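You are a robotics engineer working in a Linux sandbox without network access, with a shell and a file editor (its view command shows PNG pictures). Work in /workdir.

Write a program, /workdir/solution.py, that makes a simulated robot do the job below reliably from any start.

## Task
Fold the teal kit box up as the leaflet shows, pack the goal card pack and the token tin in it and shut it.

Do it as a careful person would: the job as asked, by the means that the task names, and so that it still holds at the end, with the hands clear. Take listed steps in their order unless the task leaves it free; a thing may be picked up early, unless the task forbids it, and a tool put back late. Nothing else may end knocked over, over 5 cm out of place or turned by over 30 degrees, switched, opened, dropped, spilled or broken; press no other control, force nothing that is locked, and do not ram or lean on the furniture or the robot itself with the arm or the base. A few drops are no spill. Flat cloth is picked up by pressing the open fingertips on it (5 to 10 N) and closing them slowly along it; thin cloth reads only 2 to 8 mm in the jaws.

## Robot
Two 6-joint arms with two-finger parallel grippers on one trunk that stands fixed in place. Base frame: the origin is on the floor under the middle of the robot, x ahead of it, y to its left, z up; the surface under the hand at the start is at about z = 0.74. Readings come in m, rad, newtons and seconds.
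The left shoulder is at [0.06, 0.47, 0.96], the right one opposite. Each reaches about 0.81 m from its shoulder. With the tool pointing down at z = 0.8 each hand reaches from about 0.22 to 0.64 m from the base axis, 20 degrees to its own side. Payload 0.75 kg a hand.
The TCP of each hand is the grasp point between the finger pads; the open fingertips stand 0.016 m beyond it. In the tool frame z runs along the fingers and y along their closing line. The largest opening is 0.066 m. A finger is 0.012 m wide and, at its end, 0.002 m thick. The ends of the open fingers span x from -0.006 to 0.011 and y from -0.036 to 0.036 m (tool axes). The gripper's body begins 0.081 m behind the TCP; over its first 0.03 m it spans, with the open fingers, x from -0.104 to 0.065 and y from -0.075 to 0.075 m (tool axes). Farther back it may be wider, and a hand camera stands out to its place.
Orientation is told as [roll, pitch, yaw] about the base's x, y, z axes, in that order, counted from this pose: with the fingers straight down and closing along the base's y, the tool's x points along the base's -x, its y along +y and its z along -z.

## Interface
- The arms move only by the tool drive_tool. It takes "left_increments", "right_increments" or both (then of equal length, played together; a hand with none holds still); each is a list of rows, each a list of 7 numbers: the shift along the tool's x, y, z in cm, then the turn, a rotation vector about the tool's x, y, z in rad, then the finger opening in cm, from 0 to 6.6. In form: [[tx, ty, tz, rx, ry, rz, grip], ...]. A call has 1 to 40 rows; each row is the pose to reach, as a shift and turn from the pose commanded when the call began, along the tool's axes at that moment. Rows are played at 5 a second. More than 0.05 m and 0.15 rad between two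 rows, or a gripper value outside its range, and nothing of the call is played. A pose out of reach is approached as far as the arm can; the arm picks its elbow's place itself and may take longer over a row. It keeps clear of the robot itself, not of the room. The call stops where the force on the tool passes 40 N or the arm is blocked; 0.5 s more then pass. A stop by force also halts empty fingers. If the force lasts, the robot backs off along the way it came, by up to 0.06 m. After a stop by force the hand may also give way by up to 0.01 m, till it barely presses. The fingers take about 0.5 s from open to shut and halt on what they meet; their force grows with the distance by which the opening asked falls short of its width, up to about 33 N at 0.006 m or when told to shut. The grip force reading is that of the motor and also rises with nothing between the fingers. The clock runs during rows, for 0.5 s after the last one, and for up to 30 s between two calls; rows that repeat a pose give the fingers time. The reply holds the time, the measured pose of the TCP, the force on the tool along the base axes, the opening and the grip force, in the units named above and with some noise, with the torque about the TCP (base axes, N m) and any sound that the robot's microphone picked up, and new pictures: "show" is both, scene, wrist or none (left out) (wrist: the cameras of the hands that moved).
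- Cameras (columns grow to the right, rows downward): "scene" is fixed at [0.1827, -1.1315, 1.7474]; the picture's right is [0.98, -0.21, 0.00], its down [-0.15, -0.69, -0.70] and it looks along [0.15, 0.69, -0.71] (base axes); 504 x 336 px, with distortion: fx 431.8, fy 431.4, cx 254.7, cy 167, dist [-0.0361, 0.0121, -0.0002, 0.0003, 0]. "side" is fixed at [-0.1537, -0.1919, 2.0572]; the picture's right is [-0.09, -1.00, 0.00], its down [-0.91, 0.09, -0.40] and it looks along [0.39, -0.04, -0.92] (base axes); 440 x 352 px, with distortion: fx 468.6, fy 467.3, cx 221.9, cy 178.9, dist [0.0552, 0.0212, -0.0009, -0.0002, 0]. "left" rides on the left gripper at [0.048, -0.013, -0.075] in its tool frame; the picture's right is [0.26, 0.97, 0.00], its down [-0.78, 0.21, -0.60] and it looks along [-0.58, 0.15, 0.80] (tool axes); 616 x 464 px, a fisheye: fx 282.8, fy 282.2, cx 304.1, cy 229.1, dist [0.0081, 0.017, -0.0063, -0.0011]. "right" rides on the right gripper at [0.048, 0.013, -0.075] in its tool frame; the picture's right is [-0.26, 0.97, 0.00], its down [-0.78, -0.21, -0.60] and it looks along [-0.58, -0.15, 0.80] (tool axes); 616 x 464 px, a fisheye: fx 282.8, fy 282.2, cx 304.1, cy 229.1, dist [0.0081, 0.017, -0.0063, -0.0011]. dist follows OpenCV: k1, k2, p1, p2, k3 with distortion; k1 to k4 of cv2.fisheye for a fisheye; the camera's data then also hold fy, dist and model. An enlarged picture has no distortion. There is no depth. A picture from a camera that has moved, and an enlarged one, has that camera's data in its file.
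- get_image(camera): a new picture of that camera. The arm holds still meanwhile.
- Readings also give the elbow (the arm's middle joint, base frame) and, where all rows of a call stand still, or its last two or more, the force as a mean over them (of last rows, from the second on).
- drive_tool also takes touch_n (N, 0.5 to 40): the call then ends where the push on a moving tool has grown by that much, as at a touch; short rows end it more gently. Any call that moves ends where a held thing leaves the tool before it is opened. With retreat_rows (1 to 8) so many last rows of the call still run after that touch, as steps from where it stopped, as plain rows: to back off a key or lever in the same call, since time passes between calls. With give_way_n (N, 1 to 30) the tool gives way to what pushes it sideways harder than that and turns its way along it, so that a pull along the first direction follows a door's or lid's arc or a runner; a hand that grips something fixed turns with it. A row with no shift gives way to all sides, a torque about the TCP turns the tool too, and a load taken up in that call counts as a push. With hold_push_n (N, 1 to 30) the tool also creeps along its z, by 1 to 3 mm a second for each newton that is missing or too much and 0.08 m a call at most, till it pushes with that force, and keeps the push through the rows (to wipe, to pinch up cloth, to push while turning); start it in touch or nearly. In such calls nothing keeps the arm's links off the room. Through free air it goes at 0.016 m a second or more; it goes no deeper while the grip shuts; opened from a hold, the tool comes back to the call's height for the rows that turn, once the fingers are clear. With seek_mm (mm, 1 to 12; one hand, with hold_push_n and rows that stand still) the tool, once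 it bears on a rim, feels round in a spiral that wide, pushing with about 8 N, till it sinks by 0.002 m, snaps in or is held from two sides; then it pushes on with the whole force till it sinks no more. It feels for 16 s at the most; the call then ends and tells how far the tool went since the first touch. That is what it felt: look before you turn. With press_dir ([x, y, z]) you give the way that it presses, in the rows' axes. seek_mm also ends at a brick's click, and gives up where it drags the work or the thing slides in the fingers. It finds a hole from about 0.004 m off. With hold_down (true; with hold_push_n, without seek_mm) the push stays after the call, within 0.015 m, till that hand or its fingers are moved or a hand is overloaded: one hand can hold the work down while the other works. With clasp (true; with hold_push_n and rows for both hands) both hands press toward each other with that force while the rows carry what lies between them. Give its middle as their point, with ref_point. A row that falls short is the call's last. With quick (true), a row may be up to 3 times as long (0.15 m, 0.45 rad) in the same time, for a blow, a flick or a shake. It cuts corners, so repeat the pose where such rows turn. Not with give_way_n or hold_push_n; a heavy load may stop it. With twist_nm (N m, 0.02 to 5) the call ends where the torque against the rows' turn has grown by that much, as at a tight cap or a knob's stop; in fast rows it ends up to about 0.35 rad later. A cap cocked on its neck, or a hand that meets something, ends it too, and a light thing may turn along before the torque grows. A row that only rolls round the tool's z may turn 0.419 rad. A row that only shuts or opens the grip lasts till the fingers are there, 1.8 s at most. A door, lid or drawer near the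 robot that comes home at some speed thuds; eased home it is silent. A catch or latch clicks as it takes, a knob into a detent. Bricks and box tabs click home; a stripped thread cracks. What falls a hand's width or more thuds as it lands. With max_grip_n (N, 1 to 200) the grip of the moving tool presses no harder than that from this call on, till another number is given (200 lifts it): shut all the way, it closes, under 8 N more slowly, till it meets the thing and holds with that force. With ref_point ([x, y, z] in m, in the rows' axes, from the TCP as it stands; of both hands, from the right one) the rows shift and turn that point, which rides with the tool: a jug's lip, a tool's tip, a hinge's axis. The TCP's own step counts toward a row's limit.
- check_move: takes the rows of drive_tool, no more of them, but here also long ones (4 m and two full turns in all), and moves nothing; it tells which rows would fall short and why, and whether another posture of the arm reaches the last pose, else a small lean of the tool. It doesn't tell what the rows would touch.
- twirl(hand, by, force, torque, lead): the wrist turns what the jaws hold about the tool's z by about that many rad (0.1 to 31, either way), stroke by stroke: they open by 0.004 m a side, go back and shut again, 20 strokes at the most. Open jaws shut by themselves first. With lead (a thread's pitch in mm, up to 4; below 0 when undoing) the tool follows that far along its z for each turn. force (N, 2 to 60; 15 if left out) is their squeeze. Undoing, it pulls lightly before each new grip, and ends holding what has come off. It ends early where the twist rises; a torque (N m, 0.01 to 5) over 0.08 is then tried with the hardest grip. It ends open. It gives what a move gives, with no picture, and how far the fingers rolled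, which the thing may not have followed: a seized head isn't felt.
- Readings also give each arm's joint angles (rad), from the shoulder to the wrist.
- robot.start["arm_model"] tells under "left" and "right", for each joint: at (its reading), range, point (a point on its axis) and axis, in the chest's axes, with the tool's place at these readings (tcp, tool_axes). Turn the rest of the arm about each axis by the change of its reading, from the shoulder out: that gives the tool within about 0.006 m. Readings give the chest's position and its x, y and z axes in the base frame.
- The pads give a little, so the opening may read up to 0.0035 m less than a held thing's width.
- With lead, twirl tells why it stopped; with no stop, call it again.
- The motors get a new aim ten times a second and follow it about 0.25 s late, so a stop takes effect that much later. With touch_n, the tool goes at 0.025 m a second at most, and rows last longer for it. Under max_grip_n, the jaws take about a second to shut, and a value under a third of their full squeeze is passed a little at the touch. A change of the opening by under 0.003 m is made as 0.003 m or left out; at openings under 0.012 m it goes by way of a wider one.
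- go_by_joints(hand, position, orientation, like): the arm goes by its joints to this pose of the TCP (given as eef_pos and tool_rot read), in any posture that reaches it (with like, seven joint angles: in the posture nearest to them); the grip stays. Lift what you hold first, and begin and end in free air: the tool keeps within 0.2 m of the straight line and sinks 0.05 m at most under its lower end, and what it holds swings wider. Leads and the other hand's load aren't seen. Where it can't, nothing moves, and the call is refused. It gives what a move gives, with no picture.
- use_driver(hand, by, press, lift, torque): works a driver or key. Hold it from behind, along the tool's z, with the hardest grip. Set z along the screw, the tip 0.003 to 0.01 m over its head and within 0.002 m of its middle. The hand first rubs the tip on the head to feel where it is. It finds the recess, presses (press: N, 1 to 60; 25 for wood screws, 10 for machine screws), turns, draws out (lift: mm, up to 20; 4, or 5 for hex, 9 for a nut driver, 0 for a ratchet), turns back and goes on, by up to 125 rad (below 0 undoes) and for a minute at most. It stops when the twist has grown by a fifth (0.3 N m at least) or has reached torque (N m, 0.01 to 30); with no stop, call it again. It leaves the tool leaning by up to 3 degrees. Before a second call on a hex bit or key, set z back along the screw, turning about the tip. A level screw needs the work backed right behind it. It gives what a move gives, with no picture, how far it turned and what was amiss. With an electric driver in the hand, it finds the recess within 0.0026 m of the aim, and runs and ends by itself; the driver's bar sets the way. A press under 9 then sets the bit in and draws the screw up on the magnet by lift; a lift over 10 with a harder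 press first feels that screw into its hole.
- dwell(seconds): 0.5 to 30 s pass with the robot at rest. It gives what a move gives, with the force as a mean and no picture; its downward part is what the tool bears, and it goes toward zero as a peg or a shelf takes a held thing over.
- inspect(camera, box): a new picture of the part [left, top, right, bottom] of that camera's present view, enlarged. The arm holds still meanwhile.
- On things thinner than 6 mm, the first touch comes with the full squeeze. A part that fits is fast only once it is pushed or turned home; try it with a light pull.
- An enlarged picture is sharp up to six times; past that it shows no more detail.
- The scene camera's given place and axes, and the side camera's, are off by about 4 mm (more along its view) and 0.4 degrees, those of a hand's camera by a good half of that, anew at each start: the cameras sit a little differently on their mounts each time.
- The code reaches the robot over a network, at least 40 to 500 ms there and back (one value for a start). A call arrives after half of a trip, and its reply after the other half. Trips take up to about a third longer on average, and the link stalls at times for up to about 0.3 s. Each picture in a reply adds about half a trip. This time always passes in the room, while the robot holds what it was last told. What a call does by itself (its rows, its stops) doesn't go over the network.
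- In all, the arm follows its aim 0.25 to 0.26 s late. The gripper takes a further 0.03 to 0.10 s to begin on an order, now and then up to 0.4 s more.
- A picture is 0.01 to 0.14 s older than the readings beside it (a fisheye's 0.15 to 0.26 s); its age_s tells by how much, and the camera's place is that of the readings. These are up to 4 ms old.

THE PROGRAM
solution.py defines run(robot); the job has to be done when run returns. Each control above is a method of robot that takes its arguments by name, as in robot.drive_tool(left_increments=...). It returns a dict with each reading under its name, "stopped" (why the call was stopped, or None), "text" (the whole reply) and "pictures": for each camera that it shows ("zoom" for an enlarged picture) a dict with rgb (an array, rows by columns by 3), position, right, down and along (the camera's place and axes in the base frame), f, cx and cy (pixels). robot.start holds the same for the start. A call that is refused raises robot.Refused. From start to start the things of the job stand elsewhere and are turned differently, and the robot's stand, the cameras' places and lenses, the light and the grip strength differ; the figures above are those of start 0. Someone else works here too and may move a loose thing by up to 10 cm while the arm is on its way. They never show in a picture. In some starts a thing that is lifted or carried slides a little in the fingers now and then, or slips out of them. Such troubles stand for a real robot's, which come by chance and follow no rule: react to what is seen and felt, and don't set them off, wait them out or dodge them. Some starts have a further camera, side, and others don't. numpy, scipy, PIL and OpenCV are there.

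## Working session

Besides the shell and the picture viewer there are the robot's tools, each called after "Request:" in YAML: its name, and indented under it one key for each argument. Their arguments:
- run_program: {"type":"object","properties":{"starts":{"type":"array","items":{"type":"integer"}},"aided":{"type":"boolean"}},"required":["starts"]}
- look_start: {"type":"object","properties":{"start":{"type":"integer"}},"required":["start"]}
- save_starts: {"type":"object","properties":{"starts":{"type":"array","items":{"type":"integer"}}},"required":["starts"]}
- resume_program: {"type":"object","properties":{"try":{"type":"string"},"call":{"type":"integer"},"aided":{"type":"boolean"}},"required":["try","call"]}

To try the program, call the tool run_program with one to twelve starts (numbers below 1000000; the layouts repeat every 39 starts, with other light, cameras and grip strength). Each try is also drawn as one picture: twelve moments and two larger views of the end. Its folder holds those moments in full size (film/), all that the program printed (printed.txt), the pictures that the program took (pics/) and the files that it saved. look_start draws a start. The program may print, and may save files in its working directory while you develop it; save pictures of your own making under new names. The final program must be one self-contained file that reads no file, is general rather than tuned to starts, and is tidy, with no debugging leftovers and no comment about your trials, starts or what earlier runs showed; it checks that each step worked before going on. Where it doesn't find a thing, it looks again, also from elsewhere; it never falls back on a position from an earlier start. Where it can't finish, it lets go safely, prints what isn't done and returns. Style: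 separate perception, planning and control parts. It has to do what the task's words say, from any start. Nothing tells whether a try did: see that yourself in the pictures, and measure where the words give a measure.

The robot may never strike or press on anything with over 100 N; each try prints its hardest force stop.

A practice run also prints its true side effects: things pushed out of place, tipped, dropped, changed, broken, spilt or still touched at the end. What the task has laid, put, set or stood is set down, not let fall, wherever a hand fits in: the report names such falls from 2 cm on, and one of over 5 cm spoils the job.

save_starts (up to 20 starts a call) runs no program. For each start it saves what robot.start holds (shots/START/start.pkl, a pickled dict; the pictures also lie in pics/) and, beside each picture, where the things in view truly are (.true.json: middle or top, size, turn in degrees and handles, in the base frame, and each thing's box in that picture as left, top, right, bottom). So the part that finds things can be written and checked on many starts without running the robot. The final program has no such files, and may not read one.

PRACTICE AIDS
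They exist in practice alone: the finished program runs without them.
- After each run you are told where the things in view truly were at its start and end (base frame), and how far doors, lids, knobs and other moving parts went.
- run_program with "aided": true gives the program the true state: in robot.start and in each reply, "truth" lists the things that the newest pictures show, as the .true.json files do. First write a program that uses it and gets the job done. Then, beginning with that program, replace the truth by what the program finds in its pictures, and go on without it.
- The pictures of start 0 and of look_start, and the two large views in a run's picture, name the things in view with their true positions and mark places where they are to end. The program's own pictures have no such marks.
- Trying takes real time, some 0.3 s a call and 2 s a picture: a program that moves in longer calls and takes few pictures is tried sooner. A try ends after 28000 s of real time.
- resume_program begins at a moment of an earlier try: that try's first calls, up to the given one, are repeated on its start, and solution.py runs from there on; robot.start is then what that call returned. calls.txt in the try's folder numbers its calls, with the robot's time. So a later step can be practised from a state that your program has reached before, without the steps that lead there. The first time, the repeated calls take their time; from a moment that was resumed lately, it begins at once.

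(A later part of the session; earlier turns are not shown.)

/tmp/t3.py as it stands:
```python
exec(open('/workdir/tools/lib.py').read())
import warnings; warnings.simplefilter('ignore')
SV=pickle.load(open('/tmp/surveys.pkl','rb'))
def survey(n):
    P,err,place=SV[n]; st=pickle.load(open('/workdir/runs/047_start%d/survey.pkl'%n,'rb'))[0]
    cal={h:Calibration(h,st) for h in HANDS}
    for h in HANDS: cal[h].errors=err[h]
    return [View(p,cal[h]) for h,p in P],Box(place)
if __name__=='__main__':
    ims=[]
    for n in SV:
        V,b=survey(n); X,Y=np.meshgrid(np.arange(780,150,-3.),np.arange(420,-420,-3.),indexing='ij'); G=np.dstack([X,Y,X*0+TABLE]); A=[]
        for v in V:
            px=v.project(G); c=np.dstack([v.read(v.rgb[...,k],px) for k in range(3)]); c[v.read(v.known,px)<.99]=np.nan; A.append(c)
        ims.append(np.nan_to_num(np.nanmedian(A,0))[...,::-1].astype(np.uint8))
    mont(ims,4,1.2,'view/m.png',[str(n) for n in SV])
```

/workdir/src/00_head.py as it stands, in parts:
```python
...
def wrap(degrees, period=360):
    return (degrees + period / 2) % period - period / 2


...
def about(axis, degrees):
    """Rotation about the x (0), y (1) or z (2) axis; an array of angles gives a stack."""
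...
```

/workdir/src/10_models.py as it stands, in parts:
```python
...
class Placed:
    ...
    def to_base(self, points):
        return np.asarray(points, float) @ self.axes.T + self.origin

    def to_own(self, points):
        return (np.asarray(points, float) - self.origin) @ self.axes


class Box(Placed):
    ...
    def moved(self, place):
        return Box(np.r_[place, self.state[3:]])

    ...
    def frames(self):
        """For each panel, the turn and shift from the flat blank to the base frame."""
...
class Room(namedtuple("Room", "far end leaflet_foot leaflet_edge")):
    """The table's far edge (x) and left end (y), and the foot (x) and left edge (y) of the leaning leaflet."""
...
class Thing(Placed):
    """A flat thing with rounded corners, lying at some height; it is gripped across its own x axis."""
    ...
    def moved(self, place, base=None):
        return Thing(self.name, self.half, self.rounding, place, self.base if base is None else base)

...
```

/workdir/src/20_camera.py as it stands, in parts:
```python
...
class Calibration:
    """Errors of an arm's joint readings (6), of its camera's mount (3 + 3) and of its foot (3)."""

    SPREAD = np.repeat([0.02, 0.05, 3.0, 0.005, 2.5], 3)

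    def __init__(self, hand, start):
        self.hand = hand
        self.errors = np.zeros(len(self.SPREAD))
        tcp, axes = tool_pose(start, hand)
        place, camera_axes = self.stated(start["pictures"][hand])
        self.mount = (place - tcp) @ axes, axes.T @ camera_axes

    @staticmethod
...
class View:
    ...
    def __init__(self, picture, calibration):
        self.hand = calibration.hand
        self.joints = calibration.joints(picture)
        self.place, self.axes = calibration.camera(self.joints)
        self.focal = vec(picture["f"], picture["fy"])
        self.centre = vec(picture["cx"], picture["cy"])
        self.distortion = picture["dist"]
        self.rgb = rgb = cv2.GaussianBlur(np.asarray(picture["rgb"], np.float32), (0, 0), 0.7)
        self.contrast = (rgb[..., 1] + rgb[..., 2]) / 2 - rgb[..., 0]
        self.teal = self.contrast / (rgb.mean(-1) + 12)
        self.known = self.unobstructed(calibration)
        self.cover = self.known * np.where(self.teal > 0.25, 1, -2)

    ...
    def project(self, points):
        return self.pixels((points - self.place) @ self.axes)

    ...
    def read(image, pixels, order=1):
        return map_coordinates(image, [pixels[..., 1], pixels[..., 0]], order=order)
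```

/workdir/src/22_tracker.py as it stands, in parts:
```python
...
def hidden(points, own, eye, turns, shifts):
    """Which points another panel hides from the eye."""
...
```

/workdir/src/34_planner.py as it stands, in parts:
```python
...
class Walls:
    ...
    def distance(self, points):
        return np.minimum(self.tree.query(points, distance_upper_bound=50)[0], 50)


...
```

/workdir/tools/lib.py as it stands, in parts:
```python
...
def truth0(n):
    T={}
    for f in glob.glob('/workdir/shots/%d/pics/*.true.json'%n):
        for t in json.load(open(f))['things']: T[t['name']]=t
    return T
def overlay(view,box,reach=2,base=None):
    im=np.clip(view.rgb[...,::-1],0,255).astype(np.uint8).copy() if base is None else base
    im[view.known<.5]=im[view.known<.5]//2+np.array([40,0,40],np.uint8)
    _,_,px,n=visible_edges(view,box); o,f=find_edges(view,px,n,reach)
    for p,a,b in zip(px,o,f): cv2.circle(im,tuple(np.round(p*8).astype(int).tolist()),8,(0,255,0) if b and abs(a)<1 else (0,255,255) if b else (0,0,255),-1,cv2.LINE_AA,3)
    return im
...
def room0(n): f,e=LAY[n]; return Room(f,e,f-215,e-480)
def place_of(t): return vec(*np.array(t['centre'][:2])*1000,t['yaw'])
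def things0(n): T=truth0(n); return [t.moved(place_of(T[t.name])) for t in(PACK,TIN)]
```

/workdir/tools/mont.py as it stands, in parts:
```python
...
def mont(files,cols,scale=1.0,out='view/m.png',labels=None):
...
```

View /workdir/view/m.png

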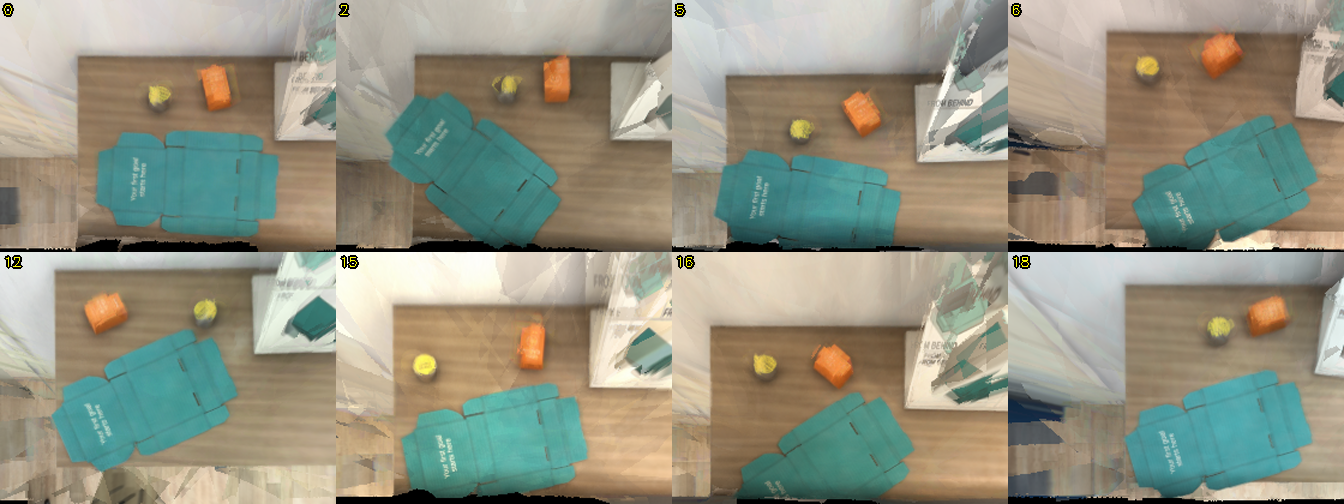

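```bash
cd /workdir && cat > src/26_scene.py <<'EOF'
def plane(xs, ys, height=0.0):
    x, y = np.meshgrid(xs, ys, indexing="ij")
    return np.dstack([x, y, np.full(x.shape, TABLE + height)])


def colours(view, points):
    """The colours at points in the base frame; NaN where the camera doesn't see them."""
    pixels = view.project(points)
    rgb = np.stack([view.read(view.rgb[..., k], pixels) for k in range(3)], -1) + 1
    return np.where(view.read(view.known, pixels)[..., None] > 0.99, rgb, np.nan)


def wood_colour(views, blank):
    """The table's colour round the blank."""
    points = plane(*[np.arange(-150, 151, 6) + c for c in blank.place[:2]])
    rgb = np.vstack([colours(view, points).reshape(-1, 3) for view in views])
    return np.median(rgb[rgb[:, 0] > rgb[:, 1]], 0)


def find_room(views, blank):
    """Find where the wooden top gives way to the pale wall and to the leaflet."""
    xs, ys = np.arange(220, 820, 3.0), np.arange(-500, 460, 3.0)
    votes = 0
    for view in views:
        rgb = colours(view, plane(xs, ys)) / view.wood
        teal = rgb[..., 1] > 1.6 * rgb[..., 0]
        votes = votes + np.where(np.isnan(rgb[..., 0]) | teal, 0, np.where(rgb[..., 2] > 1.25 * rgb[..., 0], -1, 1))
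    wood = np.sign(votes) + 0.05

    def border(steps, profile):
        return steps[np.cumsum(profile).argmax()] + 1.5 * np.sign(steps[1] - steps[0])

    def band(steps, low, high):
        return (steps > low) & (steps < high)

    middle = blank.place[1]
    far = border(xs, wood[:, band(ys, middle - 10, middle + 120)].mean(1))
    left, right = ys > middle, ys < middle + 50
    end = border(ys[left], wood[band(xs, far - 70, far - 15)].mean(0)[left])
    edge = border(ys[right][::-1], wood[band(xs, far - 190, far - 90)].mean(0)[right][::-1])
    foot = border(xs, wood[:, band(ys, edge - 110, edge - 15)].mean(1))
    return Room(far, end, foot, edge)


def thing_colour(view, thing):
    """How much each pixel looks like the tin's yellow top or the orange pack, from 0 to 1."""
    red, green, blue = np.moveaxis((view.rgb + 1) / view.wood, -1, 0)
    if thing.round:
        like = np.minimum((0.86 - blue / green) / 0.16, (green / red - 0.9) / 0.08)
        like = np.minimum(like, (1.6 - green / red) / 0.15)
    else:
        like = (0.9 - green / red) / 0.16
    return np.clip(np.minimum(like, (view.rgb[..., 0] - 35) / 20), 0, 1)


def spot_thing(views, maps, thing, xs, ys):
    """The place in a region at which the pictures show the most of the thing's colour."""
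    points = plane(xs, ys, thing.base + THING_HEIGHT)
    pixels = [view.project(points) for view in views]
    seen = sum(view.read(view.known, p) for view, p in zip(views, pixels))
    colour = sum(view.read(view.known * like, p) for view, like, p in zip(views, maps, pixels))
    share = cv2.GaussianBlur(colour, (0, 0), 4) / (cv2.GaussianBlur(seen, (0, 0), 4) + 0.25)
    return points.reshape(-1, 3)[share.argmax(), :2]


def rim_agreement(view, like, thing, places, width, box):
    """For each place, the sum of the colour steps across the thing's outline, and the weight of what is in view."""
    inner, outer = (thing.rim(inset + 3 * thing.round) for inset in (width, -width))
    facing = outer - inner if thing.round else np.sign(inner) * (np.abs(inner / (*(thing.half - width), np.inf)) > 0.999)
    inner, outer, facing = (points @ about(2, -places[:, 2]) for points in (inner, outer, facing))
    shift = np.c_[places[:, :2], np.full(len(places), TABLE)][:, None]
    if not thing.round:
        shift = shift - THING_HEIGHT * UP * (((view.place - inner - shift) * facing).sum(-1, keepdims=True) > 0)
    inner, outer = inner + shift, outer + shift
    middle = inner[len(inner) // 2]
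    clear = ~hidden(middle, -1, view.place, *box.frames())
    inner, outer = view.project(inner), view.project(outer)
    weight = view.read(view.known, inner) * view.read(view.known, outer) * clear
    return (weight * (view.read(like, inner) - view.read(like, outer))).sum(1), weight.sum(1)


def find_thing(views, thing, box, room, near=None):
    """Find a thing on the table or in the box, or only near its last place; None if it isn't clearly seen."""
    maps = [thing_colour(view, thing) for view in views]
    if near:
        xs, ys = (np.arange(-near, near + 1, 3.0) + c for c in thing.place[:2])
    else:
        xs, ys = np.arange(170, room.far, 3.0), np.arange(-560, room.end, 3.0)
    place = vec(*spot_thing(views, maps, thing, xs, ys), 0)
    on_box = Thing.moved(thing, place, 0).distance(box.points()).min() < -1
    thing = thing.moved(place, CARD * on_box)
    for step, turn, count, width in ((5, 15, 6, 6), (2, 4, 3, 3), (0.7, 1.3, 3, 2)):
        shifts = np.arange(-4, 5) * step
        turns = [0] if thing.round else np.arange(-count, count + 1) * turn
        places = place + np.array(list(product(shifts, shifts, turns)))
        steps, weights = np.sum([rim_agreement(view, like, thing, places, width, box)
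                                 for view, like in zip(views, maps)], 0)
        best = (steps / (weights + 12)).argmax()
        place = places[best]
    return (thing.moved(place) if steps[best] > 0.45 * weights[best] and weights[best] > 22 else None), steps[best] / (weights[best] + 1e-9), weights[best]
EOF
python - <<'EOF'
p='/workdir/src/20_camera.py'; s=open(p).read()
s=s.replace("        self.errors = np.zeros(len(self.SPREAD))\n","        self.errors = np.zeros(len(self.SPREAD))\n        self.wood = np.ones(3)\n").replace("        self.hand = calibration.hand\n        self.joints","        self.hand, self.wood = calibration.hand, calibration.wood\n        self.joints").replace('''and of its foot (3)."""''','''and of its foot (3).

    It also keeps the table's colour as that camera sees it.
    """''')
open(p,'w').write(s)
p='/workdir/src/26_scene.py'; s=open(p).read()
s=s.replace("Thing.moved(thing, place, 0)","thing.moved(place, 0)")
open(p,'w').write(s)
EOF
cat > /tmp/t4.py <<'EOF'
exec(open('/tmp/t3.py').read().split("if __name__")[0])
for n in SV:
    V,b=survey(n)
    for h in HANDS:
        w=wood_colour([v for v in V if v.hand==h],b)
        for v in V:
            if v.hand==h: v.wood=w
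    t=time.time(); room=find_room(V,b); tb=Box(place_of(truth0(n)['teal kit box'])); print(n,np.array(room),np.array(room0(n)),'box off',b.place-tb.place,'%.1f'%(time.time()-t))
    for th in things0(n):
        true=vec(*b.to_base(tb.to_own(th.origin))[:2],th.place[2]+b.place[2]-tb.place[2]); row=[]
        for vs in(V[-2:],V[:2],V[-1:],V[-2:-1],V):
            f,s,w=find_thing(vs,th,b,room); row.append('%s %.2f/%d'%(None if f is None else np.r_[f.place[:2]-true[:2],0 if th.round else wrap(f.place[2]-true[2],180)].round().astype(int),s,w))
        print('   ',th.name[-4:],*row,sep='  ')
EOF
python /tmp/t4.py
```

```text
0 [ 641.5  227.5  431.5 -267.5] [ 640  225  425 -255] box off [-3.8 -0.4 -0.1] 0.3
     pack  None 0.92/21  [-18  10 -88] 0.51/48  None 0.92/21  None 0.00/0  None 0.36/615
      tin  [-1 -1  0] 0.98/48  None 0.00/13  None 0.00/19  [-1 -1  0] 0.98/48  [0 0 0] 0.77/505
2 [ 644.5  224.5  431.5 -264.5] [ 645  225  430 -255] box off [-0.3  0.8 -0.7] 0.2
     pack  None 0.38/48  None 0.42/48  None 0.38/48  None 0.00/0  None 0.44/442
      tin  None 0.98/17  None 0.00/10  None 0.98/17  None 0.00/0  [1 0 0] 0.71/539
5 [ 596.5  287.5  377.5 -189.5] [ 590  285  375 -195] box off [1.3 6.  0.6] 0.3
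     pack  [-25 -18  -1] 0.49/48  [ 1 -1 -1] 0.84/41  [-25 -18  -1] 0.49/48  None 0.00/0  [ 0 -1 -1] 0.72/562
      tin  [1 0 0] 0.99/33  [0 1 0] 1.00/37  None 0.00/48  [1 0 0] 0.99/33  [ 1 -1  0] 0.90/593
6 [ 701.5  176.5  485.5 -300.5] [ 705  210  490 -270] box off [ 4.9  0.  -0.2] 0.3
     pack  [-20   4 -89] 0.64/29  [0 1 1] 0.51/48  None 0.00/12  [-20   4 -89] 0.64/29  None 0.35/596
      tin  [ 3 -2  0] 0.83/48  [ 2 -3  0] 0.90/48  None 0.00/2  [ 3 -2  0] 0.83/48  [ 3 -2  0] 0.68/367
12 [ 737.5  284.5  527.5 -210.5] [ 730  270  515 -210] box off [-6.4  4.6  0.8] 0.2
     pack  [ 1 -1  0] 0.74/48  None 0.43/48  None 0.00/0  [ 1 -1  0] 0.74/48  None 0.40/453
      tin  [ 0 -1  0] 0.96/48  [1 0 0] 0.88/48  [ 0 -1  0] 0.96/48  None 0.00/0  [ 0 -1  0] 0.72/525
15 [ 650.5  281.5  443.5 -216.5] [ 650  275  435 -205] box off [ 5.3 -0.5 -0.3] 0.3
     pack  [ 1 -1  1] 0.76/34  [1 0 1] 0.73/40  [ 1 -1  1] 0.76/34  None 0.10/1  None 0.29/559
      tin  [0 2 0] 0.96/48  [-1  2  0] 0.98/48  None 0.00/12  [0 2 0] 0.96/48  [-1  2  0] 0.78/400
16 [ 596.5  326.5  389.5 -162.5] [ 595  335  380 -145] box off [ 2.  -3.   0.6] 0.3
     pack  None 0.55/18  None 0.49/15  None 0.55/18  None 0.00/0  [-1  0  0] 0.60/564
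      tin  [ 2 -3  0] 0.98/48  [ 2 -3  0] 0.99/48  None 0.00/48  [ 2 -3  0] 0.98/48  [ 1 -2  0] 0.84/523
18 [ 701.5  131.5  473.5 -357.5] [ 700  140  485 -340] box off [ 4.5 -1.3  0.2] 0.2
     pack  [-7 29  0] 0.47/38  [ 2 -2  0] 0.69/48  [-7 29  0] 0.47/38  None 0.00/0  None 0.37/556
      tin  None 0.87/22  [3 0 0] 0.89/48  None 0.00/0  None 0.87/22  [1 0 0] 0.63/603
```

```bash
cd /workdir && cat > /tmp/t5.py <<'EOF'
exec(open('/tmp/t3.py').read().split("if __name__")[0])
ims=[]
for n in (0,2,6):
    V,b=survey(n)
    for v in V[-2:]:
        v.wood=wood_colour([x for x in V if x.hand==v.hand],b); im=overlay(v,b); ims.append(im)
    v=V[-1] if n<6 else V[-2]; ims.append((np.dstack([thing_colour(v,TIN),thing_colour(v,PACK),thing_colour(v,PACK)])*255).astype(np.uint8))
    p=v.project(things0(n)[0].to_base([(0,0,19),(20,30,19),(-20,-30,19)])); print(v.wood,[v.rgb[int(y),int(x)] for x,y in p])
mont(ims,3,.75,'view/m.png')
EOF
python /tmp/t5.py
```

```text
[145.3 120.4  93.5] [array([218.5, 127.2,  65. ], dtype=float32), array([211. , 114.5,  51.7], dtype=float32), array([58.9, 55.1, 49.6], dtype=float32)]
[138.4 119.3  92.6] [array([234.2, 159.6, 101.6], dtype=float32), array([214. , 121.3,  55.5], dtype=float32), array([250.6, 161. ,  88.9], dtype=float32)]
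[168.9 137.8 109.7] [array([250.7, 174.9, 113.1], dtype=float32), array([253.5, 136.6,  59.7], dtype=float32), array([254.6, 159.7,  77. ], dtype=float32)]
```

View /workdir/view/m.png

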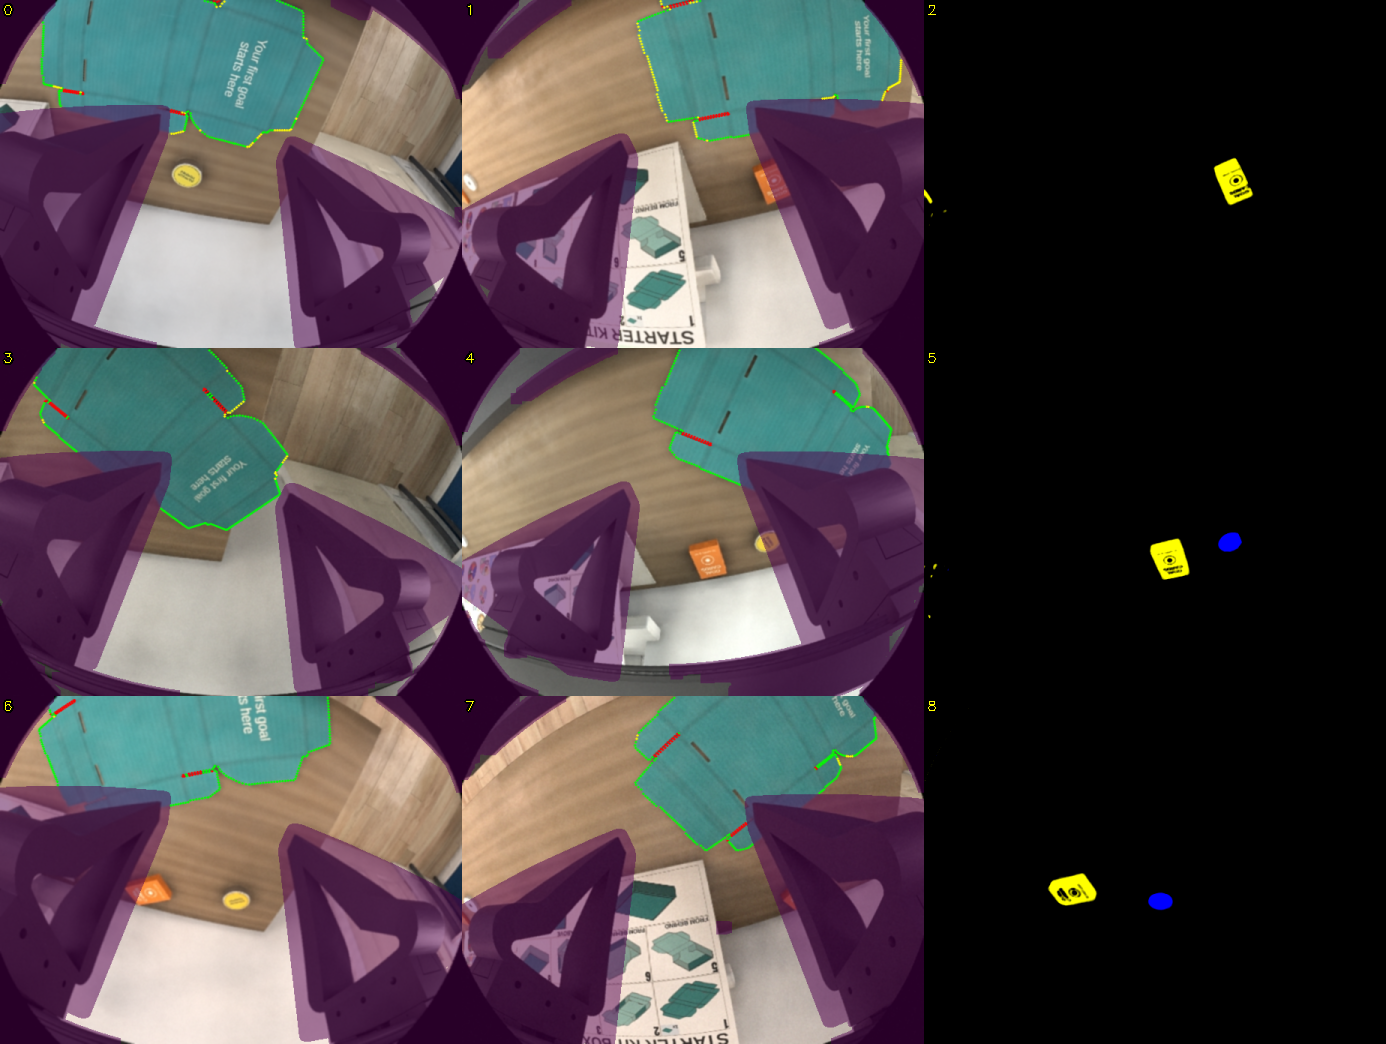

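```bash
cd /workdir && python - <<'EOF'
p='/workdir/src/26_scene.py'; s=open(p).read()
s=s.replace('''    return np.clip(np.minimum(like, (view.rgb[..., 0] - 35) / 20), 0, 1)
''','''    like = np.clip(np.minimum(like, (view.rgb[..., 0] - 35) / 20), 0, 1).astype(np.float32)
    return cv2.morphologyEx(like, cv2.MORPH_CLOSE, np.ones((7, 7), np.uint8))
''')
old=s[s.index("    for step, turn, count, width in"):]
new='''    for step, reach, turn, count, width in ((6, 6, 15, 6, 6), (2, 3, 4, 3, 4), (0.7, 3, 1.3, 3, 3)):
        shifts = np.arange(-reach, reach + 1) * step
        turns = [0] if thing.round else np.arange(-count, count + 1) * turn
        places = place + np.array(list(product(shifts, shifts, turns)))
        steps, weights = np.sum([rim_agreement(view, like, thing, places, width, box)
                                 for view, like in zip(views, maps)], 0)
        best = (steps - 0.4 * weights).argmax()
        place = places[best]
    return (thing.moved(place) if steps[best] > 0.55 * weights[best] and weights[best] > 28 else None), steps[best] / (weights[best] + 1e-9), weights[best]
'''
s=s.replace(old,new)
open(p,'w').write(s)
EOF
sed -i 's/for vs in(V\[-2:\],V\[:2\],V\[-1:\],V\[-2:-1\],V)/for vs in(V[-2:],V[:2],V[4:8],V[-4:],V)/' /tmp/t4.py; python /tmp/t4.py | grep -v box
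```

```text
     pack  None 0.98/21  [1 1 0] 0.85/48  None 0.40/95  [0 2 1] 0.69/105  [0 1 0] 0.78/612
      tin  [-1 -1  0] 1.00/48  None 0.00/0  [0 1 0] 0.94/121  [0 0 0] 0.96/96  [0 0 0] 0.90/504
     pack  [2 1 0] 0.84/48  [ 2  1 -1] 0.84/48  [-2  1  0] 0.78/117  [-1  1  0] 0.74/107  [-1  1  0] 0.71/482
      tin  None 1.00/17  None 0.00/0  [1 0 0] 0.99/77  [0 0 0] 0.68/113  [ 1 -1  0] 0.84/538
     pack  [1 0 1] 0.96/48  [ 1  0 -2] 0.97/40  [0 0 1] 0.92/101  [0 0 1] 0.89/112  [ 0  0 -1] 0.88/559
      tin  [1 1 0] 1.00/33  [1 2 0] 1.00/38  [0 1 0] 0.99/104  [ 2 -1  0] 0.97/82  [ 1 -1  0] 0.97/588
     pack  [0 0 1] 0.88/30  [ 0 -1  0] 0.75/48  [ 0 -2  0] 0.77/101  [-2 -1 -1] 0.67/110  [-1 -2 -1] 0.73/588
      tin  [ 3 -2  0] 0.96/48  [ 3 -3  0] 0.99/48  [ 3 -2  0] 0.83/144  [ 3 -2  0] 0.95/48  [ 3 -1  0] 0.82/368
     pack  [ 1 -1 -1] 0.92/48  [ 1 -1  0] 0.85/48  [ 0 -2  0] 0.81/130  [ 1 -1  0] 0.82/89  [ 1 -2  0] 0.82/487
      tin  [ 1 -1  0] 1.00/48  [ 1 -1  0] 0.97/48  [ 1 -2  0] 0.89/108  [1 0 0] 0.94/96  [ 0 -2  0] 0.86/516
     pack  [2 0 1] 0.93/33  [1 1 1] 0.93/38  None 0.48/87  [-2  2 -1] 0.64/102  [-2  2  1] 0.65/559
      tin  [0 2 0] 1.00/48  [-1  2  0] 1.00/48  [-2  3  0] 0.89/144  [1 1 0] 0.99/56  [-1  2  0] 0.87/396
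     pack  None 0.94/15  None 0.61/15  [-1 -1  0] 0.89/101  [-1 -2  1] 0.76/88  [-1 -1  0] 0.79/562
      tin  [ 3 -3  0] 1.00/48  [ 2 -3  0] 1.00/48  [ 1 -1  0] 0.94/132  [ 1 -3  0] 0.98/96  [ 1 -2  0] 0.93/520
     pack  [ 2 -1  1] 0.85/48  [ 3 -2  0] 0.88/48  [0 0 0] 0.84/103  [2 1 1] 0.70/120  [1 0 0] 0.75/540
      tin  None 0.97/22  [3 0 0] 0.97/48  [1 0 0] 0.92/96  [2 0 0] 0.67/117  [1 1 0] 0.80/603
```

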